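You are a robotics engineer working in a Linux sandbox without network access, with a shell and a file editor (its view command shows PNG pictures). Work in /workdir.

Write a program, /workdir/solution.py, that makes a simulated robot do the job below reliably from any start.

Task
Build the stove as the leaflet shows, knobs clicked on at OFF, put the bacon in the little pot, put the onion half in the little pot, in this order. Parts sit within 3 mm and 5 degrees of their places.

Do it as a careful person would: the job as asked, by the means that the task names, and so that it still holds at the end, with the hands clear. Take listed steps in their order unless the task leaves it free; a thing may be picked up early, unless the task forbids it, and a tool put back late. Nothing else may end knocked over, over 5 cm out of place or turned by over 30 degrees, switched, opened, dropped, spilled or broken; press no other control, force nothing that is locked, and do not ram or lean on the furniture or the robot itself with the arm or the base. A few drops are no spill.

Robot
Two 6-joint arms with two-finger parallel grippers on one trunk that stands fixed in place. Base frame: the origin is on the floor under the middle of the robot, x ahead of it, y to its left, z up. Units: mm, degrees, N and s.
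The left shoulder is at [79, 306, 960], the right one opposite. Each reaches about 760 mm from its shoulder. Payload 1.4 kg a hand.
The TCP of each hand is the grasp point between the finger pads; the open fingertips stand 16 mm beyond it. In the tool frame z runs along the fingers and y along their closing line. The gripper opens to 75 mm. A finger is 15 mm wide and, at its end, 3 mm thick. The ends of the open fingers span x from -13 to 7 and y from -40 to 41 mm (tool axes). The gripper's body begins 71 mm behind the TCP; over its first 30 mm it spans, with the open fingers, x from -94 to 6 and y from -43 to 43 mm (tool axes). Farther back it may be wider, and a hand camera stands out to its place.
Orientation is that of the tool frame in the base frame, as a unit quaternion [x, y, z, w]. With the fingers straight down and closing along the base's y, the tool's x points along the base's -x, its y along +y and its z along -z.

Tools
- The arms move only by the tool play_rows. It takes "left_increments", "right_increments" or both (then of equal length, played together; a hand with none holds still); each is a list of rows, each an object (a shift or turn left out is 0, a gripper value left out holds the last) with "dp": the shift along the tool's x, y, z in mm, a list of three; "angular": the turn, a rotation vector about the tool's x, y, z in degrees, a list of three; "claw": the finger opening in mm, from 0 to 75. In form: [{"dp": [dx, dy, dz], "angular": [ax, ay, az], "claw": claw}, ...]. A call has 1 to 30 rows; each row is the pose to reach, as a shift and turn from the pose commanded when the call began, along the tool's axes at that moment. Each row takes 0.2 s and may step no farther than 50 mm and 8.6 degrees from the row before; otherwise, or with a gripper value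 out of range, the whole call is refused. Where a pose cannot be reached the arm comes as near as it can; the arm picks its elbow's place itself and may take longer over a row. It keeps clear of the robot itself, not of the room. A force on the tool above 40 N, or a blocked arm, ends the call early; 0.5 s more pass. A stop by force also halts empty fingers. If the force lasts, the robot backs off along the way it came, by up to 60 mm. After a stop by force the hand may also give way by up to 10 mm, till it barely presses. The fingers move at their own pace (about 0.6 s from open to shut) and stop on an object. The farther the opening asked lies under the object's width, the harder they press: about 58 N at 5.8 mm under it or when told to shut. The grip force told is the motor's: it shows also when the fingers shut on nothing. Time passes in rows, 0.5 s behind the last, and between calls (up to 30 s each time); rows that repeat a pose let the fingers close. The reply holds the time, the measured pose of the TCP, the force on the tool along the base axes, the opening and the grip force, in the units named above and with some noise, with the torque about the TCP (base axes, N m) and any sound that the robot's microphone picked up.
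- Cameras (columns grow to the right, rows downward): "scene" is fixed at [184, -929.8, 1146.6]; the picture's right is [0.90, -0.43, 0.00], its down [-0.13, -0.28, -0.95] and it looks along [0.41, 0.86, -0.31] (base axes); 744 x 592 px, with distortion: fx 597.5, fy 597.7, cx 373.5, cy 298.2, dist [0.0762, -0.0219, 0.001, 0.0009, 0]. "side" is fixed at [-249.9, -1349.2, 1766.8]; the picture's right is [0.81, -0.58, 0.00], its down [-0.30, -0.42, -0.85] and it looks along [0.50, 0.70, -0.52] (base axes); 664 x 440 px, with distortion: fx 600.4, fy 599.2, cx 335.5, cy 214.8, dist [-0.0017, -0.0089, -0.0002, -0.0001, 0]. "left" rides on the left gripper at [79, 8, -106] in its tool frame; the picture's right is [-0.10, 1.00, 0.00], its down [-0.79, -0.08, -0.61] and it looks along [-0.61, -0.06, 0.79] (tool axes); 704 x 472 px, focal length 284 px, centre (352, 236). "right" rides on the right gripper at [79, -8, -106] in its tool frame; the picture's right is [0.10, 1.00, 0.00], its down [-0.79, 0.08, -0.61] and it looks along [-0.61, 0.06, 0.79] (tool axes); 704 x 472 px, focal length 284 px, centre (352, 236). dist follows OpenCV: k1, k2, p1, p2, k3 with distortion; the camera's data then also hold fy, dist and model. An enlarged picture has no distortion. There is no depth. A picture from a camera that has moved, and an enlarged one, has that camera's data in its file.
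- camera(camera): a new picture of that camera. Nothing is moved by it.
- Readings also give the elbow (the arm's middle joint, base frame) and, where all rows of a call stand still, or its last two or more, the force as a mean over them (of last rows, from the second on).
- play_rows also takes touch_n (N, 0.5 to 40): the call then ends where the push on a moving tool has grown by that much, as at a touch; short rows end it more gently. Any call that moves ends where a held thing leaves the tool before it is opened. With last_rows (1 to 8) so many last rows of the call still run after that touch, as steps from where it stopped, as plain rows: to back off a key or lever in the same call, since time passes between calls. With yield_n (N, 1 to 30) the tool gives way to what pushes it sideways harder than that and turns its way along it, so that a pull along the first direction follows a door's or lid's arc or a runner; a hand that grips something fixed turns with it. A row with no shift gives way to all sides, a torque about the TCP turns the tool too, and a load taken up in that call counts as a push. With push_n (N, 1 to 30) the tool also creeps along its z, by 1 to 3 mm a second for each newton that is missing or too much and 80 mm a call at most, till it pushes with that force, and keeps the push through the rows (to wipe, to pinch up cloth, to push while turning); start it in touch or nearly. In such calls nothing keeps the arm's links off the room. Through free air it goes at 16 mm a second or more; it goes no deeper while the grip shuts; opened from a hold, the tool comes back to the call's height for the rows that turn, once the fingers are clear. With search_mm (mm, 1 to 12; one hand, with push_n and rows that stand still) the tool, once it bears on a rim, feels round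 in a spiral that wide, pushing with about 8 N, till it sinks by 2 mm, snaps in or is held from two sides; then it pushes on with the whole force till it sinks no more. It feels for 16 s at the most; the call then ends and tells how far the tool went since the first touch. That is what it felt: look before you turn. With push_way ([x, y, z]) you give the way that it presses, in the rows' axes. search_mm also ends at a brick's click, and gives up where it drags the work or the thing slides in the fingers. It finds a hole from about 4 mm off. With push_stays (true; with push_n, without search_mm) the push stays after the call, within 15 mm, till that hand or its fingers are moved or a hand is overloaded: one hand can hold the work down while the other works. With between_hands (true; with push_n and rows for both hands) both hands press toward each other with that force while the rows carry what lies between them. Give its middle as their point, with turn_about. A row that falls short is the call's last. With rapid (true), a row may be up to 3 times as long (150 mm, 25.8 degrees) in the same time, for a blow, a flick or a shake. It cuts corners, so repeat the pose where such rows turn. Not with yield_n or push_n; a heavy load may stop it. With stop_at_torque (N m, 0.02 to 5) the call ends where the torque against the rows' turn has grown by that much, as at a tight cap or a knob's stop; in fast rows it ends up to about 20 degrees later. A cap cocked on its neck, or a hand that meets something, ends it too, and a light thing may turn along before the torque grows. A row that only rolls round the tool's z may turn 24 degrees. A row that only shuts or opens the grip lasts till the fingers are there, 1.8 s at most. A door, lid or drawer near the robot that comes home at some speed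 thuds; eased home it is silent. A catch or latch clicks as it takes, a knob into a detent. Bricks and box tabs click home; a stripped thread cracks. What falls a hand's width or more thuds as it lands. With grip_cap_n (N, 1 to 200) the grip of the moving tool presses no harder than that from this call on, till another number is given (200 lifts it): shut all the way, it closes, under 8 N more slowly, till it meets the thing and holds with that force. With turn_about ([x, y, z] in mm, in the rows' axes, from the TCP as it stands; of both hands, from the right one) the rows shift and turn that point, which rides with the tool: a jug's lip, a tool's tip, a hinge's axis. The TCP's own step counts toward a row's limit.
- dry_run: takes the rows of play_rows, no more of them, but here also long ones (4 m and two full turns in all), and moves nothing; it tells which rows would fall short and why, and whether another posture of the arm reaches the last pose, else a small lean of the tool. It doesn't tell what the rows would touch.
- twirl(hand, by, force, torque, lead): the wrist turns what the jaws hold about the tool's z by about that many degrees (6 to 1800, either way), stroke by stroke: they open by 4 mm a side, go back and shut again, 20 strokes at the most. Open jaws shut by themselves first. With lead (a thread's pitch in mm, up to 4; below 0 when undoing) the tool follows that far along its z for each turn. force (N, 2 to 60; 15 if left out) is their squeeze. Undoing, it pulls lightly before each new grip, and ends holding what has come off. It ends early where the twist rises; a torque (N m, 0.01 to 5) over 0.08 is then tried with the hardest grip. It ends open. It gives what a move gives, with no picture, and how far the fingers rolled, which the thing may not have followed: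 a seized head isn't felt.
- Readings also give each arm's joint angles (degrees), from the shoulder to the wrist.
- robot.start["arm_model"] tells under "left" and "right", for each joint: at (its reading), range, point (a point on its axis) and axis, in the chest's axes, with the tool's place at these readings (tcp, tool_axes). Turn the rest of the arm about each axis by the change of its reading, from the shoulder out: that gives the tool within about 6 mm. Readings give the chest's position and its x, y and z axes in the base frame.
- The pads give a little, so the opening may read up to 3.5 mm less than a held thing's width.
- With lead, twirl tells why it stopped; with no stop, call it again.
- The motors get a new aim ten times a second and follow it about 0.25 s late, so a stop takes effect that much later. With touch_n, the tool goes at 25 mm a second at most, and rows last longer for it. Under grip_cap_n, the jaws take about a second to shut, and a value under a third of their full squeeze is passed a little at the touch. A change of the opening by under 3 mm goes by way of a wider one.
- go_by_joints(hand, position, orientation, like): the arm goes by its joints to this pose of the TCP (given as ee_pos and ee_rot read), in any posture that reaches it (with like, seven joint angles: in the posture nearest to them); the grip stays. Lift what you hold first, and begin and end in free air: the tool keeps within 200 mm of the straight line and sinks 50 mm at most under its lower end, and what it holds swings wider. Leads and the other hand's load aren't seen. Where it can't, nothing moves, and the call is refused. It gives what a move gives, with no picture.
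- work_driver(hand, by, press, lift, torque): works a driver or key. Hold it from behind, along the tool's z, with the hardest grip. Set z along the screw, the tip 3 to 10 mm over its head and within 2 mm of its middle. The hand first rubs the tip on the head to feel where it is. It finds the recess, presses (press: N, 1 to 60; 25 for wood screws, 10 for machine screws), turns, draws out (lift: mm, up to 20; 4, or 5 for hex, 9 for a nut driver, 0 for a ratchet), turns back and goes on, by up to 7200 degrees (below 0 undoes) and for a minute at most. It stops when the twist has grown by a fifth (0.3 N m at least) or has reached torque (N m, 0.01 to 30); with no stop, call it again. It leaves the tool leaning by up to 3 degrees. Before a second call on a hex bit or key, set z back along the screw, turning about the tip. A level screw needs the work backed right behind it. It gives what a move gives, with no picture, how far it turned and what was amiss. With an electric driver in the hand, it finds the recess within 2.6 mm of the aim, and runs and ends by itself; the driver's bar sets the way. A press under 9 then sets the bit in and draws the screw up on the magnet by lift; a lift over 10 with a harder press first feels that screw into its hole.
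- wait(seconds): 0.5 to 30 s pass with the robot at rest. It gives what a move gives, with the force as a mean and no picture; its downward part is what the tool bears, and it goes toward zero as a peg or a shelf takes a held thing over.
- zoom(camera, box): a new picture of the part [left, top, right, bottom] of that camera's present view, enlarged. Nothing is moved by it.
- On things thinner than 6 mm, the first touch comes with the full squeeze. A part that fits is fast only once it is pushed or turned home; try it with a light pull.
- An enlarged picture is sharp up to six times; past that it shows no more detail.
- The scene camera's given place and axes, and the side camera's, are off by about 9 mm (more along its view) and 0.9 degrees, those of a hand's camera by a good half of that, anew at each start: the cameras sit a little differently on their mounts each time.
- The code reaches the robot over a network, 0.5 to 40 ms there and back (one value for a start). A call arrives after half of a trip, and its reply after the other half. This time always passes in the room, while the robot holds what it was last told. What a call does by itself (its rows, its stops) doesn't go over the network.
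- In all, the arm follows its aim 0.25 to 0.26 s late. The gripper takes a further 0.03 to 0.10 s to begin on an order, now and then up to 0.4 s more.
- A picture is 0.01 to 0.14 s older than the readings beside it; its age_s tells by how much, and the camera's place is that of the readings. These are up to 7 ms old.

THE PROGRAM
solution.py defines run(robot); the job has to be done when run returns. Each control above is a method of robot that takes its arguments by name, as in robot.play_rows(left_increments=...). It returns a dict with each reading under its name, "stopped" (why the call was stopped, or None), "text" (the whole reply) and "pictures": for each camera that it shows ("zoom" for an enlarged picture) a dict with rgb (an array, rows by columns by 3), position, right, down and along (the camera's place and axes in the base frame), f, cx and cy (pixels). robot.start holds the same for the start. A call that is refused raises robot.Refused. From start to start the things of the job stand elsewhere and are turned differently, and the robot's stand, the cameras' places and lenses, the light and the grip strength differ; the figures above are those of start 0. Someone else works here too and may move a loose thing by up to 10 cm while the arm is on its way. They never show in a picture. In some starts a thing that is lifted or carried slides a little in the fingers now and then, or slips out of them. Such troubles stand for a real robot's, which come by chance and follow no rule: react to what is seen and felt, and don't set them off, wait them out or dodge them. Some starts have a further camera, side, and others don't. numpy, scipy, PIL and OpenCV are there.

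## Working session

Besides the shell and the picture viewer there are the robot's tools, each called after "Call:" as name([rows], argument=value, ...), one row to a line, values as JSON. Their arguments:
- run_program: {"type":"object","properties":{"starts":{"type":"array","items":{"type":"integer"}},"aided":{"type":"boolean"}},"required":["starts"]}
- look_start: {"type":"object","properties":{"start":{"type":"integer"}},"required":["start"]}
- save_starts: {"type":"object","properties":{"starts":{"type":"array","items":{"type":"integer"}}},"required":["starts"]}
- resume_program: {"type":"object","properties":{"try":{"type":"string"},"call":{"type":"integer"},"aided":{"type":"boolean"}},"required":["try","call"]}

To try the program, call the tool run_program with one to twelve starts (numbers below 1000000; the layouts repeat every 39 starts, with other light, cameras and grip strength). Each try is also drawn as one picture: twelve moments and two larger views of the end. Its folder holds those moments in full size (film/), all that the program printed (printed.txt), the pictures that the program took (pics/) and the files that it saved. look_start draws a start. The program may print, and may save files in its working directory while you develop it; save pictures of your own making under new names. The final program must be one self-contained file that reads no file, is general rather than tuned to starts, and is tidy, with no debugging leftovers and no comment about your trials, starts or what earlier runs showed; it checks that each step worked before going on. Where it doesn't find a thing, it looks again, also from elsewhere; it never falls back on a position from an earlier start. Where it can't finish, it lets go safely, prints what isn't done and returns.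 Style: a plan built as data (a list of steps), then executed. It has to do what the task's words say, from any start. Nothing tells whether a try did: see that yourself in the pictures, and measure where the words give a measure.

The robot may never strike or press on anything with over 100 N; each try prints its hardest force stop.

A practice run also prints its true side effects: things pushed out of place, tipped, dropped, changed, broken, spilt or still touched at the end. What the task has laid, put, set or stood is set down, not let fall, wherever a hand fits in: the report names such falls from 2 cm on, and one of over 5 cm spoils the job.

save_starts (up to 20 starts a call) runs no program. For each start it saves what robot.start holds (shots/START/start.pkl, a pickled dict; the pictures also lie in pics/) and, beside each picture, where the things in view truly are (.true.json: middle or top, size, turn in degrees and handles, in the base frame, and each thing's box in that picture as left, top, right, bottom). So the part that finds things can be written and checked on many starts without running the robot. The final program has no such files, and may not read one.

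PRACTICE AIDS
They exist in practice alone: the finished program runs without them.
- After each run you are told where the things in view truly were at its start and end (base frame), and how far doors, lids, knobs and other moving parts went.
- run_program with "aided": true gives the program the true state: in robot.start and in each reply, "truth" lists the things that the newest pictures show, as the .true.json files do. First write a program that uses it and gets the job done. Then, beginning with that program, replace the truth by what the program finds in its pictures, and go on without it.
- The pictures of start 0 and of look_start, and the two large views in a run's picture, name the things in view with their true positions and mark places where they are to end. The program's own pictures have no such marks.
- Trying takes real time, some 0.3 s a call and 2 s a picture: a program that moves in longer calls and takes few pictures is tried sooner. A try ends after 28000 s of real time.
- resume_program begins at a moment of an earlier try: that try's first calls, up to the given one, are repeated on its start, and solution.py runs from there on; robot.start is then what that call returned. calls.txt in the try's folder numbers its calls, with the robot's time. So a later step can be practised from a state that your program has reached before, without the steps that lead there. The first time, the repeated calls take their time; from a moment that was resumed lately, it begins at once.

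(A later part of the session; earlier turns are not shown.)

Call:
run_program(starts=[64,61,78,43,53,45,60,59,66,40], aided=true)

```text
start 64: the program ran to its end; ended at 668 s after 330 calls; force stops 0; side effects: none; picture: runs/032_start64/film.png
truly, at the start (base frame, mm): table stove middle [483.0, 199.0, 775.0], turned 3.0 degrees; alloy ring base middle [349.0, 365.0, 757.0], turned 78.0 degrees; brass flame ring middle [609.0, 396.0, 755.0], turned -61.0 degrees; black flame cover middle [581.0, -42.0, 756.0], turned 37.0 degrees; pan support middle [362.0, 606.0, 771.0], turned 28.0 degrees; alloy ring base middle [500.0, 372.0, 758.0], turned 178.0 degrees; brass flame ring middle [376.0, -10.0, 755.0], turned -62.0 degrees; black flame cover middle [409.0, -203.0, 756.0], turned 131.0 degrees; pan support middle [564.0, 607.0, 774.0], turned -142.0 degrees; little pot middle [565.0, -181.0, 777.0], turned -93.0 degrees; stove knob middle [330.0, -133.0, 759.0], turned 145.0 degrees; stove knob middle [402.0, -108.0, 762.0], turned -140.0 degrees; bacon middle [317.0, -197.0, 758.0], turned 105.0 degrees; little pot top [565.0, -181.0, 753.0], turned 87.0 degrees; onion half middle [439.0, -303.0, 754.0], turned -124.0 degrees; little pot board middle [499.0, -130.0, 759.0], turned -93.0 degrees
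truly, at the end (base frame, mm): table stove middle [483.0, 199.0, 775.0], turned 3.0 degrees; alloy ring base middle [399.0, 223.0, 806.0], turned 41.0 degrees; brass flame ring middle [562.0, 231.0, 815.0], turned -90.0 degrees; black flame cover middle [563.0, 231.0, 823.0], turned 57.0 degrees; pan support middle [400.0, 224.0, 817.0], turned -87.0 degrees; alloy ring base middle [563.0, 231.0, 806.0], turned 159.0 degrees; brass flame ring middle [399.0, 224.0, 815.0], turned -42.0 degrees; black flame cover middle [399.0, 223.0, 823.0], turned 162.0 degrees; pan support middle [563.0, 231.0, 817.0], turned -177.0 degrees; little pot middle [564.0, 230.0, 870.0], turned 2.0 degrees; stove knob middle [531.0, 125.0, 809.0], turned 3.0 degrees; stove knob middle [441.0, 121.0, 809.0], turned 3.0 degrees; bacon middle [591.0, 224.0, 859.0], turned 172.0 degrees; little pot top [564.0, 230.0, 846.0], turned -178.0 degrees; onion half middle [546.0, 234.0, 860.0], turned -54.0 degrees; stove grate board middle [504.0, 492.0, 759.0], turned -88.0 degrees

start 61: the program ran to its end; ended at 507 s after 252 calls; force stops 0; side effects: none; picture: runs/032_start61/film.png
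truly, at the start (base frame, mm): table stove middle [485.0, 275.0, 775.0], turned -90.0 degrees; alloy ring base middle [325.0, 378.0, 749.0], turned 113.0 degrees; brass flame ring middle [475.0, 512.0, 755.0], turned 31.0 degrees; black flame cover middle [420.0, 52.0, 756.0], turned -90.0 degrees; pan support middle [348.0, 673.0, 774.0], turned -47.0 degrees; alloy ring base middle [377.0, 523.0, 758.0], turned 42.0 degrees; brass flame ring middle [318.0, -227.0, 746.0], turned -50.0 degrees; black flame cover middle [512.0, 52.0, 756.0], turned -90.0 degrees; pan support middle [506.0, 669.0, 774.0], turned -47.0 degrees; little pot middle [536.0, -107.0, 777.0], turned 179.0 degrees; stove knob middle [270.0, -62.0, 753.0], turned -135.0 degrees; stove knob middle [369.0, -9.0, 762.0], turned 5.0 degrees; bacon middle [328.0, -115.0, 762.0], turned -78.0 degrees; little pot top [536.0, -107.0, 753.0], turned -1.0 degrees; onion half middle [412.0, -97.0, 763.0], turned 46.0 degrees; little pot board middle [450.0, -40.0, 759.0], turned -90.0 degrees
truly, at the end (base frame, mm): table stove middle [485.0, 275.0, 775.0], turned -90.0 degrees; alloy ring base middle [513.0, 194.0, 806.0], turned 93.0 degrees; brass flame ring middle [513.0, 357.0, 815.0], turned 11.0 degrees; black flame cover middle [513.0, 357.0, 823.0], turned -51.0 degrees; pan support middle [513.0, 357.0, 817.0], turned -90.0 degrees; alloy ring base middle [512.0, 357.0, 806.0], turned 11.0 degrees; brass flame ring middle [514.0, 193.0, 815.0], turned -11.0 degrees; black flame cover middle [514.0, 193.0, 823.0], turned -71.0 degrees; pan support middle [513.0, 194.0, 817.0], turned -90.0 degrees; little pot middle [514.0, 193.0, 870.0], turned -90.0 degrees; stove knob middle [409.0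, 320.0, 809.0], turned -91.0 degrees; stove knob middle [409.0, 230.0, 809.0], turned -90.0 degrees; bacon middle [540.0, 185.0, 859.0], turned -19.0 degrees; little pot top [514.0, 193.0, 846.0], turned 90.0 degrees; onion half middle [496.0, 197.0, 860.0], turned 76.0 degrees; stove grate board middle [435.0, 613.0, 759.0], turned -92.0 degrees
the fingers did not get round the little pot

start 78: the program ran to its end; ended at 956 s after 471 calls; force stops 0; side effects: onion half was let fall 4 cm into its place; picture: runs/032_start78/film.png
truly, at the start (base frame, mm): table stove middle [632.0, 76.0, 775.0], turned -88.0 degrees; alloy ring base middle [485.0, 305.0, 758.0], turned -90.0 degrees; brass flame ring middle [456.0, 82.0, 746.0], turned -32.0 degrees; black flame cover middle [498.0, -145.0, 756.0], turned 89.0 degrees; pan support middle [478.0, 448.0, 774.0], turned -68.0 degrees; alloy ring base middle [466.0, 210.0, 749.0], turned 96.0 degrees; brass flame ring middle [465.0, -63.0, 746.0], turned 143.0 degrees; black flame cover middle [605.0, -153.0, 756.0], turned 65.0 degrees; pan support middle [670.0, 448.0, 774.0], turned -45.0 degrees; little pot middle [693.0, -378.0, 776.0], turned 139.0 degrees; stove knob middle [449.0, -246.0, 762.0], turned 13.0 degrees; stove knob middle [525.0, -262.0, 762.0], turned 9.0 degrees; bacon middle [418.0, -318.0, 758.0], turned 14.0 degrees; little pot top [693.0, -374.0, 752.0], turned -41.0 degrees; onion half middle [541.0, -363.0, 763.0], turned -166.0 degrees; stove grate board middle [600.0, 390.0, 759.0], turned -90.0 degrees
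truly, at the end (base frame, mm): table stove middle [632.0, 76.0, 775.0], turned -88.0 degrees; alloy ring base middle [657.0, 158.0, 806.0], turned -128.0 degrees; brass flame ring middle [662.0, -5.0, 815.0], turned -37.0 degrees; black flame cover middle [656.0, 158.0, 823.0], turned 91.0 degrees; pan support middle [662.0, -5.0, 817.0], turned -88.0 degrees; alloy ring base middle [662.0, -5.0, 806.0], turned 71.0 degrees; brass flame ring middle [656.0, 158.0, 815.0], turned 145.0 degrees; black flame cover middle [661.0, -5.0, 823.0], turned 78.0 degrees; pan support middle [656.0, 159.0, 817.0], turned -88.0 degrees; little pot middle [660.0, -5.0, 870.0], turned 90.0 degrees; stove knob middle [558.0, 28.0, 809.0], turned -88.0 degrees; stove knob middle [554.0, 118.0, 809.0], turned -86.0 degrees; bacon middle [686.0, -14.0, 859.0], turned 122.0 degrees; little pot top [660.0, -5.0, 846.0], turned -90.0 degrees; onion half middle [632.0, -12.0, 860.0], turned -137.0 degrees
the left arm did not get there: stopped in row 8 (left hand): the held thing left the tool; the commanded pose is now the measured one
the brass ring does not sit right
the little pot does not sit right
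the little pot does not sit right

start 43: the program ran to its end; ended at 691 s after 324 calls; force stops 0; side effects: none; picture: runs/032_start43/film.png
truly, at the start (base frame, mm): table stove middle [585.0, 225.0, 775.0], turned -90.0 degrees; alloy ring base middle [393.0, 469.0, 758.0], turned -14.0 degrees; brass flame ring middle [422.0, 309.0, 746.0], turned -59.0 degrees; black flame cover middle [388.0, 185.0, 747.0], turned -81.0 degrees; pan support middle [401.0, 626.0, 774.0], turned -135.0 degrees; alloy ring base middle [563.0, 458.0, 758.0], turned 13.0 degrees; brass flame ring middle [404.0, 46.0, 753.0], turned -20.0 degrees; black flame cover middle [480.0, -83.0, 756.0], turned 69.0 degrees; pan support middle [612.0, 620.0, 774.0], turned -45.0 degrees; little pot middle [622.0, -199.0, 777.0], turned 11.0 degrees; stove knob middle [365.0, -28.0, 753.0], turned 102.0 degrees; stove knob middle [545.0, 26.0, 762.0], turned -149.0 degrees; bacon middle [404.0, -131.0, 762.0], turned -46.0 degrees; little pot top [622.0, -199.0, 753.0], turned -169.0 degrees; onion half middle [498.0, -165.0, 763.0], turned -90.0 degrees; little pot board middle [550.0, -90.0, 759.0], turned -90.0 degrees
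truly, at the end (base frame, mm): table stove middle [585.0, 225.0, 775.0], turned -90.0 degrees; alloy ring base middle [613.0, 144.0, 806.0], turned -65.0 degrees; brass flame ring middle [613.0, 143.0, 815.0], turned -79.0 degrees; black flame cover middle [613.0, 143.0, 823.0], turned -92.0 degrees; pan support middle [613.0, 307.0, 817.0], turned -90.0 degrees; alloy ring base middle [612.0, 307.0, 806.0], turned 2.0 degrees; brass flame ring middle [612.0, 306.0, 815.0], turned 27.0 degrees; black flame cover middle [612.0, 306.0, 823.0], turned 118.0 degrees; pan support middle [613.0, 144.0, 817.0], turned -90.0 degrees; little pot middle [614.0, 142.0, 870.0], turned -90.0 degrees; stove knob middle [509.0, 270.0, 809.0], turned -88.0 degrees; stove knob middle [509.0, 180.0, 809.0], turned -89.0 degrees; bacon middle [640.0, 138.0, 859.0], turned -21.0 degrees; little pot top [614.0, 142.0, 846.0], turned 90.0 degrees; onion half middle [604.0, 156.0, 860.0], turned -49.0 degrees; stove grate board middle [542.0, 561.0, 759.0], turned -90.0 degrees
the alloy base is not where it was
the little pot does not sit right

start 53: the program ran to its end; ended at 519 s after 253 calls; force stops 0; side effects: onion half was let fall 3 cm into its place; picture: runs/032_start53/film.png
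truly, at the start (base frame, mm): table stove middle [535.0, 125.0, 775.0], turned -90.0 degrees; alloy ring base middle [366.0, 278.0, 749.0], turned -99.0 degrees; brass flame ring middle [589.0, 332.0, 755.0], turned -6.0 degrees; black flame cover middle [470.0, -98.0, 756.0], turned -90.0 degrees; pan support middle [412.0, 498.0, 774.0], turned -45.0 degrees; alloy ring base middle [360.0, 185.0, 749.0], turned 157.0 degrees; brass flame ring middle [377.0, -161.0, 755.0], turned -4.0 degrees; black flame cover middle [362.0, 53.0, 747.0], turned -12.0 degrees; pan support middle [583.0, 543.0, 774.0], turned 85.0 degrees; little pot middle [568.0, -238.0, 777.0], turned -90.0 degrees; stove knob middle [295.0, -82.0, 753.0], turned -161.0 degrees; stove knob middle [443.0, -178.0, 762.0], turned -90.0 degrees; bacon middle [377.0, -225.0, 762.0], turned -161.0 degrees; little pot top [568.0, -238.0, 753.0], turned 90.0 degrees; onion half middle [448.0, -265.0, 763.0], turned -90.0 degrees; little pot board middle [500.0, -190.0, 759.0], turned -90.0 degrees
truly, at the end (base frame, mm): table stove middle [535.0, 125.0, 775.0], turned -90.0 degrees; alloy ring base middle [563.0, 43.0, 806.0], turned -60.0 degrees; brass flame ring middle [563.0, 43.0, 815.0], turned -28.0 degrees; black flame cover middle [564.0, 206.0, 823.0], turned -51.0 degrees; pan support middle [562.0, 208.0, 817.0], turned -90.0 degrees; alloy ring base middle [563.0, 207.0, 806.0], turned -174.0 degrees; brass flame ring middle [563.0, 206.0, 815.0], turned 35.0 degrees; black flame cover middle [563.0, 43.0, 823.0], turned 7.0 degrees; pan support middle [564.0, 43.0, 817.0], turned 0.0 degrees; little pot middle [564.0, 45.0, 870.0], turned -89.0 degrees; stove knob middle [459.0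, 170.0, 809.0], turned -92.0 degrees; stove knob middle [459.0, 80.0, 809.0], turned -91.0 degrees; bacon middle [590.0, 39.0, 859.0], turned -110.0 degrees; little pot top [564.0, 45.0, 846.0], turned 91.0 degrees; onion half middle [555.0, 47.0, 860.0], turned -87.0 degrees; stove grate board middle [500.0, 440.0, 759.0], turned -90.0 degrees

start 45: the program ran to its end; ended at 735 s after 368 calls; force stops 0; side effects: none; picture: runs/032_start45/film.png
truly, at the start (base frame, mm): table stove middle [585.0, 125.0, 775.0], turned -90.0 degrees; alloy ring base middle [404.0, 451.0, 758.0], turned 175.0 degrees; brass flame ring middle [413.0, 200.0, 746.0], turned -123.0 degrees; black flame cover middle [416.0, -35.0, 749.0], turned -51.0 degrees; pan support middle [418.0, 571.0, 771.0], turned 88.0 degrees; alloy ring base middle [464.0, 363.0, 758.0], turned -62.0 degrees; brass flame ring middle [401.0, 90.0, 746.0], turned -81.0 degrees; black flame cover middle [556.0, -385.0, 747.0], turned 111.0 degrees; pan support middle [612.0, 589.0, 772.0], turned 39.0 degrees; little pot middle [627.0, -240.0, 777.0], turned -109.0 degrees; stove knob middle [365.0, -121.0, 753.0], turned 94.0 degrees; stove knob middle [510.0, -132.0, 762.0], turned -160.0 degrees; bacon middle [375.0, -297.0, 759.0], turned 34.0 degrees; little pot top [627.0, -240.0, 753.0], turned 71.0 degrees; onion half middle [408.0, -204.0, 763.0], turned -107.0 degrees; little pot board middle [550.0, -190.0, 759.0], turned -90.0 degrees
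truly, at the end (base frame, mm): table stove middle [585.0, 125.0, 775.0], turned -90.0 degrees; alloy ring base middle [613.0, 207.0, 806.0], turned 135.0 degrees; brass flame ring middle [614.0, 42.0, 815.0], turned -134.0 degrees; black flame cover middle [613.0, 207.0, 823.0], turned 39.0 degrees; pan support middle [612.0, 208.0, 817.0], turned 0.0 degrees; alloy ring base middle [614.0, 43.0, 806.0], turned -93.0 degrees; brass flame ring middle [614.0, 207.0, 815.0], turned -62.0 degrees; black flame cover middle [614.0, 42.0, 823.0], turned 141.0 degrees; pan support middle [613.0, 44.0, 817.0], turned 0.0 degrees; little pot middle [614.0, 42.0, 870.0], turned -90.0 degrees; stove knob middle [509.0, 80.0, 809.0], turned -91.0 degrees; stove knob middle [509.0, 170.0, 809.0], turned -90.0 degrees; bacon middle [640.0, 35.0, 859.0], turned 70.0 degrees; little pot top [614.0, 42.0, 846.0], turned 90.0 degrees; onion half middle [597.0, 46.0, 860.0], turned -67.0 degrees; stove grate board middle [550.0, 440.0, 759.0], turned -90.0 degrees
truly, parts that move: green mailer front wall turns from 90 (shut) to 0 (open) degrees: 0 at the start, 0 to 0 on the way, 0 at the end
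the little pot does not go down on its place
the little pot does not sit right

start 60: the program ran to its end; ended at 610 s after 288 calls; force stops 0; side effects: none; picture: runs/032_start60/film.png
truly, at the start (base frame, mm): table stove middle [535.0, 125.0, 775.0], turned -90.0 degrees; alloy ring base middle [364.0, 56.0, 749.0], turned 53.0 degrees; brass flame ring middle [600.0, 370.0, 755.0], turned -88.0 degrees; black flame cover middle [571.0, -97.0, 756.0], turned -54.0 degrees; pan support middle [409.0, 542.0, 774.0], turned -46.0 degrees; alloy ring base middle [324.0, 188.0, 749.0], turned 179.0 degrees; brass flame ring middle [346.0, -59.0, 752.0], turned -107.0 degrees; black flame cover middle [464.0, -256.0, 756.0], turned 180.0 degrees; pan support middle [580.0, 484.0, 774.0], turned -89.0 degrees; little pot middle [568.0, -238.0, 777.0], turned -90.0 degrees; stove knob middle [322.0, -205.0, 753.0], turned 121.0 degrees; stove knob middle [406.0, -154.0, 762.0], turned 130.0 degrees; bacon middle [378.0, -265.0, 762.0], turned -78.0 degrees; little pot top [568.0, -238.0, 753.0], turned 90.0 degrees; onion half middle [397.0, -338.0, 759.0], turned -98.0 degrees; little pot board middle [500.0, -190.0, 759.0], turned -90.0 degrees
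truly, at the end (base frame, mm): table stove middle [535.0, 125.0, 775.0], turned -90.0 degrees; alloy ring base middle [563.0, 43.0, 806.0], turned 64.0 degrees; brass flame ring middle [563.0, 207.0, 815.0], turned -108.0 degrees; black flame cover middle [564.0, 42.0, 823.0], turned -33.0 degrees; pan support middle [563.0, 208.0, 817.0], turned -90.0 degrees; alloy ring base middle [563.0, 207.0, 806.0], turned -160.0 degrees; brass flame ring middle [564.0, 43.0, 815.0], turned -90.0 degrees; black flame cover middle [563.0, 207.0, 823.0], turned -141.0 degrees; pan support middle [563.0, 44.0, 817.0], turned -180.0 degrees; little pot middle [563.0, 43.0, 870.0], turned -90.0 degrees; stove knob middle [459.0, 80.0, 809.0], turned -93.0 degrees; stove knob middle [459.0, 170.0, 809.0], turned -92.0 degrees; bacon middle [586.0, 37.0, 859.0], turned -21.0 degrees; little pot top [563.0, 43.0, 846.0], turned 90.0 degrees; onion half middle [543.0, 50.0, 860.0], turned 62.0 degrees; stove grate board middle [500.0, 440.0, 759.0], turned -90.0 degrees
the brass ring is not where it was

start 59: the program did not end by itself; ended at 60 s after 34 calls; force stops 0; side effects: none; picture: runs/032_start59/film.png
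truly, at the start (base frame, mm): table stove middle [443.0, 175.0, 775.0], turned 3.0 degrees; alloy ring base middle [314.0, 366.0, 749.0], turned 66.0 degrees; brass flame ring middle [514.0, 442.0, 755.0], turned 146.0 degrees; black flame cover middle [420.0, 2.0, 756.0], turned -90.0 degrees; pan support middle [327.0, 593.0, 774.0], turned -119.0 degrees; alloy ring base middle [427.0, 354.0, 749.0], turned 34.0 degrees; brass flame ring middle [362.0, -83.0, 755.0], turned 12.0 degrees; black flame cover middle [556.0, -59.0, 756.0], turned 5.0 degrees; pan support middle [520.0, 598.0, 774.0], turned -45.0 degrees; little pot middle [510.0, -247.0, 774.0], turned -50.0 degrees; stove knob middle [293.0, -58.0, 762.0], turned -153.0 degrees; stove knob middle [430.0, -74.0, 762.0], turned -130.0 degrees; bacon middle [258.0, -165.0, 755.0], turned 99.0 degrees; little pot top [510.0, -244.0, 750.0], turned 130.0 degrees; onion half middle [331.0, -279.0, 754.0], turned 173.0 degrees; little pot board middle [450.0, -90.0, 759.0], turned -90.0 degrees
truly, at the end (base frame, mm): table stove middle [443.0, 175.0, 775.0], turned 3.0 degrees; alloy ring base middle [314.0, 366.0, 749.0], turned 66.0 degrees; brass flame ring middle [514.0, 442.0, 755.0], turned 146.0 degrees; black flame cover middle [420.0, 2.0, 756.0], turned -90.0 degrees; pan support middle [327.0, 593.0, 774.0], turned -119.0 degrees; alloy ring base middle [427.0, 354.0, 749.0], turned 34.0 degrees; brass flame ring middle [362.0, -83.0, 755.0], turned 12.0 degrees; black flame cover middle [556.0, -59.0, 756.0], turned 5.0 degrees; pan support middle [520.0, 598.0, 774.0], turned -45.0 degrees; little pot middle [510.0, -247.0, 774.0], turned -50.0 degrees; stove knob middle [293.0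, -58.0, 762.0], turned -153.0 degrees; stove knob middle [430.0, -74.0, 762.0], turned -130.0 degrees; bacon middle [258.0, -165.0, 755.0], turned 99.0 degrees; little pot top [510.0, -244.0, 750.0], turned 130.0 degrees; onion half middle [331.0, -279.0, 754.0], turned 173.0 degrees; little pot board middle [450.0, -90.0, 759.0], turned -90.0 degrees

start 66: the program ran to its end; ended at 585 s after 278 calls; force stops 0; side effects: none; picture: runs/032_start66/film.png
truly, at the start (base frame, mm): table stove middle [554.0, 76.0, 775.0], turned -89.0 degrees; alloy ring base middle [494.0, 317.0, 758.0], turned -136.0 degrees; brass flame ring middle [370.0, 238.0, 746.0], turned 137.0 degrees; black flame cover middle [470.0, -148.0, 756.0], turned -90.0 degrees; pan support middle [363.0, 475.0, 774.0], turned -135.0 degrees; alloy ring base middle [360.0, 45.0, 749.0], turned -30.0 degrees; brass flame ring middle [341.0, 156.0, 746.0], turned 88.0 degrees; black flame cover middle [360.0, -50.0, 747.0], turned -123.0 degrees; pan support middle [565.0, 462.0, 774.0], turned -43.0 degrees; little pot middle [568.0, -288.0, 777.0], turned -90.0 degrees; stove knob middle [330.0, -248.0, 759.0], turned 4.0 degrees; stove knob middle [421.0, -218.0, 762.0], turned 130.0 degrees; bacon middle [341.0, -432.0, 753.0], turned 68.0 degrees; little pot top [568.0, -288.0, 753.0], turned 90.0 degrees; onion half middle [422.0, -337.0, 763.0], turned -121.0 degrees; little pot board middle [500.0, -240.0, 759.0], turned -90.0 degrees
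truly, at the end (base frame, mm): table stove middle [554.0, 76.0, 775.0], turned -89.0 degrees; alloy ring base middle [583.0, -4.0, 806.0], turned -166.0 degrees; brass flame ring middle [581.0, 158.0, 815.0], turned -173.0 degrees; black flame cover middle [582.0, -5.0, 823.0], turned -82.0 degrees; pan support middle [583.0, -4.0, 817.0], turned -179.0 degrees; alloy ring base middle [581.0, 159.0, 806.0], turned 0.0 degrees; brass flame ring middle [583.0, -4.0, 815.0], turned 57.0 degrees; black flame cover middle [581.0, 157.0, 823.0], turned -85.0 degrees; pan support middle [581.0, 160.0, 817.0], turned -89.0 degrees; little pot middle [584.0, -3.0, 870.0], turned -89.0 degrees; stove knob middle [479.0, 30.0, 809.0], turned -89.0 degrees; stove knob middle [477.0, 120.0, 809.0], turned -89.0 degrees; bacon middle [607.0, 5.0, 859.0], turned 112.0 degrees; little pot top [584.0, -3.0, 846.0], turned 91.0 degrees; onion half middle [572.0, -18.0, 860.0], turned -91.0 degrees; stove grate board middle [497.0, 401.0, 759.0], turned -88.0 degrees
the little pot does not sit right

start 40: the program ran to its end; ended at 687 s after 327 calls; force stops 0; side effects: none; picture: runs/032_start40/film.png
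truly, at the start (base frame, mm): table stove middle [535.0, 125.0, 775.0], turned -90.0 degrees; alloy ring base middle [326.0, 353.0, 755.0], turned -108.0 degrees; brass flame ring middle [580.0, 355.0, 755.0], turned -90.0 degrees; black flame cover middle [616.0, -178.0, 756.0], turned 180.0 degrees; pan support middle [364.0, 513.0, 774.0], turned 49.0 degrees; alloy ring base middle [373.0, 138.0, 749.0], turned -172.0 degrees; brass flame ring middle [360.0, 16.0, 746.0], turned 4.0 degrees; black flame cover middle [562.0, -98.0, 756.0], turned -90.0 degrees; pan support middle [552.0, 474.0, 774.0], turned 176.0 degrees; little pot middle [573.0, -289.0, 777.0], turned -2.0 degrees; stove knob middle [318.0, -197.0, 753.0], turned -144.0 degrees; stove knob middle [482.0, -164.0, 762.0], turned -78.0 degrees; bacon middle [351.0, -269.0, 762.0], turned 69.0 degrees; little pot top [573.0, -289.0, 753.0], turned 178.0 degrees; onion half middle [441.0, -330.0, 760.0], turned 92.0 degrees; little pot board middle [500.0, -190.0, 759.0], turned -90.0 degrees
truly, at the end (base frame, mm): table stove middle [535.0, 125.0, 775.0], turned -90.0 degrees; alloy ring base middle [563.0, 43.0, 806.0], turned 112.0 degrees; brass flame ring middle [562.0, 207.0, 815.0], turned -99.0 degrees; black flame cover middle [562.0, 41.0, 823.0], turned -130.0 degrees; pan support middle [563.0, 44.0, 817.0], turned 0.0 degrees; alloy ring base middle [562.0, 207.0, 806.0], turned -171.0 degrees; brass flame ring middle [563.0, 42.0, 815.0], turned 15.0 degrees; black flame cover middle [561.0, 207.0, 823.0], turned -99.0 degrees; pan support middle [562.0, 208.0, 817.0], turned 90.0 degrees; little pot middle [563.0, 41.0, 870.0], turned 91.0 degrees; stove knob middle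 [459.0, 170.0, 809.0], turned -90.0 degrees; stove knob middle [459.0, 80.0, 809.0], turned -91.0 degrees; bacon middle [589.0, 47.0, 859.0], turned 30.0 degrees; little pot top [563.0, 41.0, 846.0], turned -89.0 degrees; onion half middle [548.0, 36.0, 860.0], turned -106.0 degrees; stove grate board middle [500.0, 440.0, 759.0], turned -90.0 degrees
the little pot does not sit right
```

```bash
cd /workdir; ls runs | tail -15; ls runs/032_start59; cat runs/032_start59/printed.txt | tail -30; cat runs/032_start59/calls.txt | tail -40; tail -20 runs/032_start59/dbg.txt
```

```text
031_start24
031_start25
031_start26
031_start27
031_start28
032_start40
032_start43
032_start45
032_start53
032_start59
032_start60
032_start61
032_start64
032_start66
032_start78
calls.txt
dbg.txt
film
film.png
pics
printed.txt
solution.py
1 1.1 s go_by_joints
2 2.6 s go_by_joints
3 4.5 s play_rows
4 4.6 s camera
5 6.8 s play_rows
6 6.8 s camera
7 9.6 s play_rows
8 9.6 s camera
9 12.0 s play_rows
10 12.0 s camera
11 17.6 s play_rows
12 17.6 s camera
13 19.8 s play_rows
14 19.8 s camera
15 22.9 s play_rows
16 22.9 s camera
17 26.8 s play_rows
18 28.8 s play_rows
19 28.8 s camera
20 31.0 s play_rows
21 31.0 s camera
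22 33.8 s play_rows
23 33.8 s camera
24 36.2 s play_rows
25 36.2 s camera
26 39.0 s play_rows
27 39.1 s camera
28 41.5 s play_rows
29 41.5 s camera
30 44.4 s play_rows
31 44.4 s camera
32 59.1 s play_rows
33 59.8 s play_rows
34 59.9 s zoom
   stove 0.66 464.01 [-1.32 -0.44 -0.01 -0.03  0.28  0.16]
   stove 0.63 545.94 [-0.04  0.29  0.15 -0.3  -0.2   0.14]
   stove 0.72 720.20 [-11.01 -17.56 -17.9   -2.69   3.59   0.24]
   stove 0.71 727.88 [ 0.27  0.7   0.87  0.15 -0.16  0.08]
   stove 0.83 737.93 [-1.31  0.41 -0.05  0.31  0.39  0.09]
   stove 0.68 105.46 [ 5.5  -0.61 -0.34  0.05  0.02  0.02]
   stove 0.00 0 [-453.16 -175.66 -793.38    0.      0.     -2.99]
   stove 0.77 614.20 [ 2.84 -1.75  0.34  0.12 -0.16 -0.3 ]
   stove 0.67 111.26 [-0.35  2.31  0.23  0.16 -0.03  0.07]
board 0.48 [  7.2  365.26 -53.01]
board 0.51 [   8.33 -265.77  -52.5 ]
candidate little pot [ 530.   -245.96  742.28] 0.41 0.55 [ 521.85 -241.53  749.97] 7.10 129.65
candidate little pot [ 465.   -220.96  742.28] 0.12 0.11 [ 470.74 -248.78  753.14] 4.85 101.61
candidate little pot [ 450.   -175.96  750.78] 0.10 0.08 [ 444.34 -171.11  750.78] 0.33 165.59
   examine #14 little pot 0.69 0 [  1.3    0.05  -0.52   7.11   2.49 -50.46] lean 7.29 z 749.45
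candidate brass ring [375.   -80.96 750.78] 0.96 0.69 [372.21 -82.8  752.31] 0.50 0.00
candidate brass ring [525.   444.04 750.28] 0.87 0.68 [524.2  442.28 751.11] 0.29 -0.00
candidate brass ring [555.   459.04 750.28] 0.32 0.28 [528.88 445.95 754.48] 0.36 0.00
candidate brass ring [ 340.   -100.96  750.78] 0.30 0.20 [364.25 -90.68 748.18] 0.17 0.00
candidate brass ring [490.   424.04 750.28] 0.30 0.17 [511.13 434.05 748.52] 0.83 0.00
```

```bash
cd /workdir; wc -l src/*; cat src/00_head.py src/90_run.py
```

```text
    13 src/00_head.py
    95 src/10_geometry.py
   134 src/20_shapes_core.py
   168 src/25_things.py
   182 src/30_vision_core.py
    94 src/35_colours.py
    79 src/40_kinematics.py
    60 src/45_gripper.py
   334 src/50_arm.py
   149 src/55_scene.py
   171 src/60_seeing.py
   132 src/70_planning.py
   493 src/80_actions.py
    33 src/90_run.py
  2137 total
"""Build the table stove as its leaflet shows, then put the bacon and the onion half in the little pot."""

import itertools
import math
import re
from collections import Counter, namedtuple

import cv2
import numpy as np
from scipy.ndimage import maximum_filter
from scipy.spatial.transform import Rotation


# ---------------------------------------------------------------- the plan

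# seat is the part's pose on the stove (None: in the pot); entry is how high above it the part meets its guide.
# A step marked again looks at a part that is in its place already, and sets it anew only if it has shifted.
Step = namedtuple("Step", "words name seat entry again", defaults=(False,))

PLAN = [
    Step("click the left knob on at OFF", KNOB.name, shift(*STEMS[0], 3.3), 12.7),
    Step("click the right knob on at OFF", KNOB.name, shift(*STEMS[1], 3.3), 12.7),
    Step("put an alloy base on the left tube", BASE.name, shift(*BURNERS[0], 5.0), 14.2),
    Step("put an alloy base on the right tube", BASE.name, shift(*BURNERS[1], 5.0), 14.2),
    Step("put a brass ring on the left base", RING.name, shift(*BURNERS[0], 16.6), 6.6),
    Step("put a brass ring on the right base", RING.name, shift(*BURNERS[1], 16.6), 6.6),
    Step("put a black cover on the left ring", COVER.name, shift(*BURNERS[0], 23.8), 4.5),
    Step("put a black cover on the right ring", COVER.name, shift(*BURNERS[1], 23.8), 4.5),
    Step("put a pan support round the left burner", SUPPORT.name, shift(*BURNERS[0], 0.0), 4.9),
    Step("put a pan support round the right burner", SUPPORT.name, shift(*BURNERS[1], 0.0), 4.9),
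    Step("put the little pot on the right support", POT.name, shift(*BURNERS[1], 49.9), 0.0),
    Step("put the bacon in the little pot", BACON.name, None, 0.0),
    Step("put the onion half in the little pot", ONION.name, None, 0.0),
    Step("see that the little pot still sits right", POT.name, shift(*BURNERS[1], 49.9), 0.0, True),
]


def run(robot):
    robot = debug_start(robot)  #DBG
    builder, done = Builder(robot), 0
    if builder.persist(builder.survey):
        while done < len(PLAN) and builder.persist(builder.work_on, PLAN[done]):
            done += 1
    builder.persist(builder.retire)
    for step in PLAN[done:]:
        print("not done:", step.words)
```

```bash
cd /workdir; ls -la --time-style=full-iso runs/032_start59 runs/032_start59/pics | head -60; for d in runs/032_*; do echo $d $(stat -c %y $d/dbg.txt) $(wc -l < $d/calls.txt); done; cat src/60_seeing.py
```

```text
runs/032_start59:
total 1200
drwxr-xr-x   4 agent agent    4096 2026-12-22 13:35:54.788849104 +0000 .
drwxr-xr-x 114 agent agent    4096 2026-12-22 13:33:47.952843041 +0000 ..
-rw-r--r--   1 agent agent     622 1970-01-01 00:00:00.000000000 +0000 calls.txt
-rw-r--r--   1 agent agent    1724 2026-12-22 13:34:59.040846439 +0000 dbg.txt
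drwxr-xr-x   2 agent agent    4096 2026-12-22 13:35:54.416849086 +0000 film
-rw-r--r--   1 agent agent 1083710 1970-01-01 00:00:00.000000000 +0000 film.png
drwxr-xr-x   2 agent agent    4096 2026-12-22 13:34:49.742936811 +0000 pics
-rw-r--r--   1 agent agent       0 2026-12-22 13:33:18.400500581 +0000 printed.txt
-rw-r--r--   1 agent agent  115325 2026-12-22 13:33:18.048799967 +0000 solution.py

runs/032_start59/pics:
total 8028
drwxr-xr-x 2 agent agent   4096 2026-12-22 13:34:49.742936811 +0000 .
drwxr-xr-x 4 agent agent   4096 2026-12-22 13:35:54.788849104 +0000 ..
-rw-r--r-- 1 agent agent    194 1970-01-01 00:00:00.000000000 +0000 000_left.json
-rw-r--r-- 1 agent agent 413766 1970-01-01 00:00:00.000000000 +0000 000_left.png
-rw-r--r-- 1 agent agent    196 1970-01-01 00:00:00.000000000 +0000 000_right.json
-rw-r--r-- 1 agent agent 419387 1970-01-01 00:00:00.000000000 +0000 000_right.png
-rw-r--r-- 1 agent agent    273 1970-01-01 00:00:00.000000000 +0000 000_scene.json
-rw-r--r-- 1 agent agent 496964 1970-01-01 00:00:00.000000000 +0000 000_scene.png
-rw-r--r-- 1 agent agent    274 1970-01-01 00:00:00.000000000 +0000 000_side.json
-rw-r--r-- 1 agent agent 409556 1970-01-01 00:00:00.000000000 +0000 000_side.png
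-rw-r--r-- 1 agent agent    197 1970-01-01 00:00:00.000000000 +0000 004_left.json
-rw-r--r-- 1 agent agent 409380 1970-01-01 00:00:00.000000000 +0000 004_left.png
-rw-r--r-- 1 agent agent    195 1970-01-01 00:00:00.000000000 +0000 007_left.json
-rw-r--r-- 1 agent agent 409504 1970-01-01 00:00:00.000000000 +0000 007_left.png
-rw-r--r-- 1 agent agent    197 1970-01-01 00:00:00.000000000 +0000 009_left.json
-rw-r--r-- 1 agent agent 457772 1970-01-01 00:00:00.000000000 +0000 009_left.png
-rw-r--r-- 1 agent agent    198 1970-01-01 00:00:00.000000000 +0000 012_left.json
-rw-r--r-- 1 agent agent 435104 1970-01-01 00:00:00.000000000 +0000 012_left.png
-rw-r--r-- 1 agent agent    196 1970-01-01 00:00:00.000000000 +0000 015_left.json
-rw-r--r-- 1 agent agent 438712 1970-01-01 00:00:00.000000000 +0000 015_left.png
-rw-r--r-- 1 agent agent    194 1970-01-01 00:00:00.000000000 +0000 017_left.json
-rw-r--r-- 1 agent agent 430410 1970-01-01 00:00:00.000000000 +0000 017_left.png
-rw-r--r-- 1 agent agent    196 1970-01-01 00:00:00.000000000 +0000 020_left.json
-rw-r--r-- 1 agent agent 430758 1970-01-01 00:00:00.000000000 +0000 020_left.png
-rw-r--r-- 1 agent agent    197 1970-01-01 00:00:00.000000000 +0000 024_right.json
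-rw-r--r-- 1 agent agent 435137 1970-01-01 00:00:00.000000000 +0000 024_right.png
-rw-r--r-- 1 agent agent    199 1970-01-01 00:00:00.000000000 +0000 026_right.json
-rw-r--r-- 1 agent agent 421289 1970-01-01 00:00:00.000000000 +0000 026_right.png
-rw-r--r-- 1 agent agent    197 1970-01-01 00:00:00.000000000 +0000 029_right.json
-rw-r--r-- 1 agent agent 440230 1970-01-01 00:00:00.000000000 +0000 029_right.png
-rw-r--r-- 1 agent agent    194 1970-01-01 00:00:00.000000000 +0000 031_right.json
-rw-r--r-- 1 agent agent 410687 1970-01-01 00:00:00.000000000 +0000 031_right.png
-rw-r--r-- 1 agent agent    196 1970-01-01 00:00:00.000000000 +0000 034_right.json
-rw-r--r-- 1 agent agent 420727 1970-01-01 00:00:00.000000000 +0000 034_right.png
-rw-r--r-- 1 agent agent    194 1970-01-01 00:00:00.000000000 +0000 036_right.json
-rw-r--r-- 1 agent agent 420324 1970-01-01 00:00:00.000000000 +0000 036_right.png
-rw-r--r-- 1 agent agent    195 1970-01-01 00:00:00.000000000 +0000 039_right.json
-rw-r--r-- 1 agent agent 420721 1970-01-01 00:00:00.000000000 +0000 039_right.png
-rw-r--r-- 1 agent agent    195 1970-01-01 00:00:00.000000000 +0000 043_zoom.json
-rw-r--r-- 1 agent agent 373111 1970-01-01 00:00:00.000000000 +0000 043_zoom.png
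runs/032_start40 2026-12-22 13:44:51.440874759 +0000 327
runs/032_start43 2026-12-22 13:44:22.108873357 +0000 324
runs/032_start45 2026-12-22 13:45:31.644876681 +0000 368
runs/032_start53 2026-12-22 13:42:35.936868281 +0000 253
runs/032_start59 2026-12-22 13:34:59.040846439 +0000 34
runs/032_start60 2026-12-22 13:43:40.588871372 +0000 288
runs/032_start61 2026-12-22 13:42:12.748867173 +0000 252
runs/032_start64 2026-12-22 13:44:22.784873389 +0000 330
runs/032_start66 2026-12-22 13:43:50.968871868 +0000 278
runs/032_start78 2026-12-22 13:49:02.508886762 +0000 471
# ---------------------------------------------------------------- finding things in pictures

GOOD_FIT, POOR_FIT, NO_FIT = 0.45, 0.36, 0.29
SLID = 1.25


def best_fit(fits):
    return max(fits, key=lambda fit: fit.score, default=Fit(HOME, 0.0, 0, None))


def fit_stove_about(view, frame, turns, reach=60, bodies=((STOVE, HOME),), others=()):
    """The best fit of the stove within reach (mm) of a pose, turned by about one of the angles."""
    starts = slide(view, bodies, [frame @ pose(rot_z(yaw)) for yaw in turns], reach, others, grain=3, keep=3)
    fits = [refine([view], bodies, start, spread(15, 4), others, reach=8) for _, start in starts]
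    return best_fit(fit for fit in fits if fit.count > 100)


def find_stove(view):
    """The best fit of the stove anywhere within reach."""
    places = floor_grid((250, -500), (800, 700), 16)
    origins = np.dstack([places, np.full(places.shape[:2], WORKTOP + STOVE_HEIGHT)])
    turns = [yaw + half for yaw in range(-12, 13, 6) for half in (0, 180)]
    yaws = range(0, 180, 12)
    likely = likely_places(colour_match([view], STOVE_COLOURS, origins, yaws), origins, yaws, 3)
    return best_fit(fit_stove_about(view, frame, turns) for _, frame in likely)


def fit_stove(scene, view):
    """The stove, with the parts that are fast on it, near where it is expected in the view."""
    arm, doubt = view.arm, np.sqrt(np.diag(scene.calibration.doubt(view)))
    fast = [thing for thing in scene.built if thing.kind.name not in (POT.name, *FOOD)]
    bodies = [(STOVE, HOME)] + [(thing.kind.shape, thing.frame) for thing in fast]
    others = scene.bodies(arm.held, *fast) + ([(arm.held.kind.shape, arm.tool @ arm.grip)] if arm.held else [])
    if doubt[:3].max() > 80:
        return fit_stove_about(view, scene.stove, range(-32, 33, 4), 130, bodies, others)
    if doubt[:3].max() > 8:
        return fit_stove_about(view, scene.stove, range(-8, 9, 4), 60, bodies, others)
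    prior = spread(3 * doubt[:3] + 1, 3 * doubt[3:] + 0.4)
    starts = slide(view, bodies, [scene.stove], 4 * doubt[:3].max() + 6, others, grain=2, keep=2)
    fits = [refine([view], bodies, scene.stove, prior, others, 6 if doubt[:3].max() > 3 else 3, start)
            for _, start in starts]
    return best_fit(fit for fit in fits if fit.count > 40)


def fit_near(view, kind, expected, prior, others, tries, reach):
    """The fit of a part that should be at expected; where that is poor, the tries are slid over the view."""
    bodies = [(kind.shape, HOME)]
    fit = refine([view], bodies, expected, prior, others, reach=2.5)
    if fit.score > GOOD_FIT + 0.15:
        return fit
    return best_fit([fit] + [refine([view], bodies, start, 4 * prior, others, reach=2)
                             for _, start in slide(view, bodies, tries, reach, others, keep=4)])


def fit_in_hand(view, kind, tool, grip):
    """The fit of a held part: about as it was gripped, unless it has clearly turned or slid between the pads."""
    def refined(start, mm, degrees):
        rates = np.kron(np.eye(2), tool[:3, :3]) @ lever(np.eye(3), grip[:3, 3])
        prior = rates @ spread((mm, 0.7, mm), (2.5, degrees, 2.5)) @ rates.T
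        return refine([view], bodies, tool @ grip, prior, reach=2.5, start=start)

    def worth(fit):
        return (fit.score - 0.25) * fit.count * (abs((inverse(tool) @ fit.frame @ inverse(grip))[1, 3]) < 3.5)

    bodies = [(kind.shape, HOME)]
    kept = refined(None, 0.6, 2)
    turns = itertools.product((0, -4, 4), sorted(range(-24, 25, 4), key=abs), (0, -4, 4))
    tries = [tool @ pose(turn(angles)) @ grip for angles in turns] if kept.score < GOOD_FIT + 0.2 else [tool @ grip]
    starts = [None] + [start for reach in (3, 14) for _, start in slide(view, bodies, tries, reach, keep=5)]
    slid = max((refined(start, 5, 10) for start in starts), key=worth)
    debug_note("   kept/slid", kept.score, kept.count, slid.score, slid.count, worth(slid) / max(worth(kept), 1))  #DBG
    return slid if worth(slid) > SLID * worth(kept) and slid.score > GOOD_FIT + 0.05 else kept


def fit_handles(views, fit, others, known=None):
    """The pot's fit turned to where its handles show clearly; else turned as known before, or with a poor score."""
    bodies, fixed = [(POT.shape, HOME)], spread(0.3, (0.2, 0.2, 4))
    fits = [refine(views, bodies, fit.frame @ pose(rot_z(yaw)), fixed, others, reach=2) for yaw in range(0, 180, 6)]
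    worths, yaws = np.array([((turned.score - 0.3) * turned.count, yaw_of(turned.frame)) for turned in fits]).T
    best = np.argmax(worths)
    if worths[best] > worths[np.abs(wrap(yaws - yaws[best], 180)) > 10].max() + 8:
        return refine(views, bodies, fits[best].frame, spread(1.5, (0.5, 0.5, 2)), others, reach=1.5)
    if known is not None and length((fit.frame - known)[:2, 3]) < 8:
        return fit._replace(frame=fit.frame @ pose(rot_z(yaw_of(known) - yaw_of(fit.frame))))
    return fit._replace(score=min(fit.score, POOR_FIT))


def find_board(scene, views, side):
    """The best fit of a board on that side of the stove."""
    middle, yaws = scene.stove[:2, 3] + [0, side * 390], range(-8, 9, 2)
    places = floor_grid(middle - 200, middle + 200, 4)
    origins = np.dstack([places, np.full(places.shape[:2], scene.table)])
    prior, others = spread((15, 15, 0.5), (0.1, 0.1, 3)), [(STOVE, scene.stove)]
    return best_fit(refine(views, [(BOARD, HOME)], frame, prior, others, reach=8)
                    for _, frame in likely_places(outline_match(views, BOARD_OUTLINE, origins, yaws), origins, yaws, 8))


def fit_part(scene, views, kind, frames, reach, others, keep=4):
    """The best fit of a part that rests as one of the frames does, within reach (mm) of there."""
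    view, bodies, fits = views[0], [(kind.shape, HOME)], []
    eye = view.frame[:3, 3]
    for _, start in slide(view, bodies, frames, reach, others, grain=1.5, keep=keep):
        height = min(frames, key=lambda frame: np.abs(frame - start)[:3, :3].sum())[2, 3]
        place = eye + (start[:3, 3] - eye) * (height - eye[2]) / (start[2, 3] - eye[2])
        for rest in scene.rests(kind, place, yaw_of(start)):
            if abs(lean_of(rest) - lean_of(start)) < 16:
                place = eye + (start[:3, 3] - eye) * (rest[2, 3] - eye[2]) / (start[2, 3] - eye[2])
                lean, slack = (6.0, 3.0) if lean_of(rest) > 1 else (0.6, 1.0)
                prior = spread((6, 6, slack), (lean, lean, 12 if kind.period else lean))
                fit = refine(views, bodies, pose(rest[:3, :3], place), prior, others, reach=2.5)
                fits.append(fit._replace(score=fit.score - 0.002 * lean))
    return best_fit(fits)


def fit_any_turn(scene, views, kind, place, reach, others):
    """The best fit of a part near a place, however it is turned."""
    yaws = range(0, kind.period, 15 if kind.radius < 40 else 8) or [0]
    frames = [rest for yaw in yaws for rest in scene.rests(kind, place, yaw)]
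    fit = fit_part(scene, views, kind, frames, reach, others, keep=4 if kind.period else 2)
    if kind.period and kind is not POT and fit.score > 0.2:
        frames = [fit.frame @ pose(rot_z(yaw)) for yaw in yaws]
        fit = best_fit([fit, fit_part(scene, views, kind, frames, 2, others)])
    return fit


def fit_askew(view, kind, fit, others):
    """The fit as it is if it is good; else the best one near it, however the part leans."""
    if fit.score > GOOD_FIT + 0.12 or not fit.count:
        return fit
    lean, bodies = math.degrees(math.atan(0.85 * BOARD_HEIGHT / kind.radius)), [(kind.shape, HOME)]
    leans = [turn(rot_z(way)[0] * lean * share) for way in range(0, 360, 30) for share in (0.5, 1.1)]
    yaws = yaw_of(fit.frame) + np.array([0, -7, 7] if kind.period else [0])
    frames = [fit.frame] + [pose(leant @ rot_z(yaw), fit.frame[:3, 3]) for leant in leans for yaw in yaws]
    free = best_fit(refine([view], bodies, start, spread(4, 5), others)
                    for _, start in slide(view, bodies, frames, 10, others, keep=6))
    return best_fit([fit, free._replace(score=free.score - 0.04)])


def clearest_views(views, kind, place, others):
    """The few views that show most of a part at that place, the best first."""
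    def worth(view):
        return len(view.contour([(kind.shape, pose(None, place))], others)) / length(view.frame[:3, 3] - place)

    ranked = sorted(((worth(view), view) for view in views), key=lambda pair: -pair[0])
    return [view for value, view in ranked[:3] if value > 0.4 * ranked[0][0]]


def identify(scene, views, kinds, place, closely=False, itself=None):
    """The best (score, part) near a place for a part that lies in one of these ways."""
    others = [(STOVE, scene.stove)] + [body for body in scene.bodies(itself) if length(body[1][:3, 3] - place) < 220]
    clear, found = clearest_views(views, kinds[0], place, others), [(0.0, Thing(kinds[0], shift(*place)))]
    for kind in kinds if clear else ():
        fit = fit_any_turn(scene, clear, kind, place, 25 if closely else 14, others)
        fit = fit_askew(clear[0], kind, fit, others) if closely else fit
        fit = fit_handles(clear, fit, others) if kind is POT and fit.score > 0.3 else fit
        found.append((fit.score, Thing(kind, fit.frame)))
    return max(found, key=lambda pair: pair[0])


def find_parts(scene, views, kinds):
    """What may be parts of these kinds, where no known thing is, as (colour match, score, part)."""
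    low, high = scene.extent()
    origins = scene.grounded(floor_grid((max(low[0] - 110, 180), low[1] - 230), high + [0, 170], 5))
    found = []
    for match, frame in likely_places(colour_match(views, kinds[0].colours, origins, [0]), origins, [0], 16):
        if len(found) < scene.lacking(kinds[0].name) + 3 and match > 0.1 and not scene.taken(kinds[0], frame):
            found.append((match, *identify(scene, views, kinds, frame[:3, 3])))
            debug_note("candidate", found[-1][2].kind.name, frame[:3, 3], match, found[-1][1], found[-1][2].frame[:3, 3], lean_of(found[-1][2].frame), yaw_of(found[-1][2].frame))  #DBG
    return found
```

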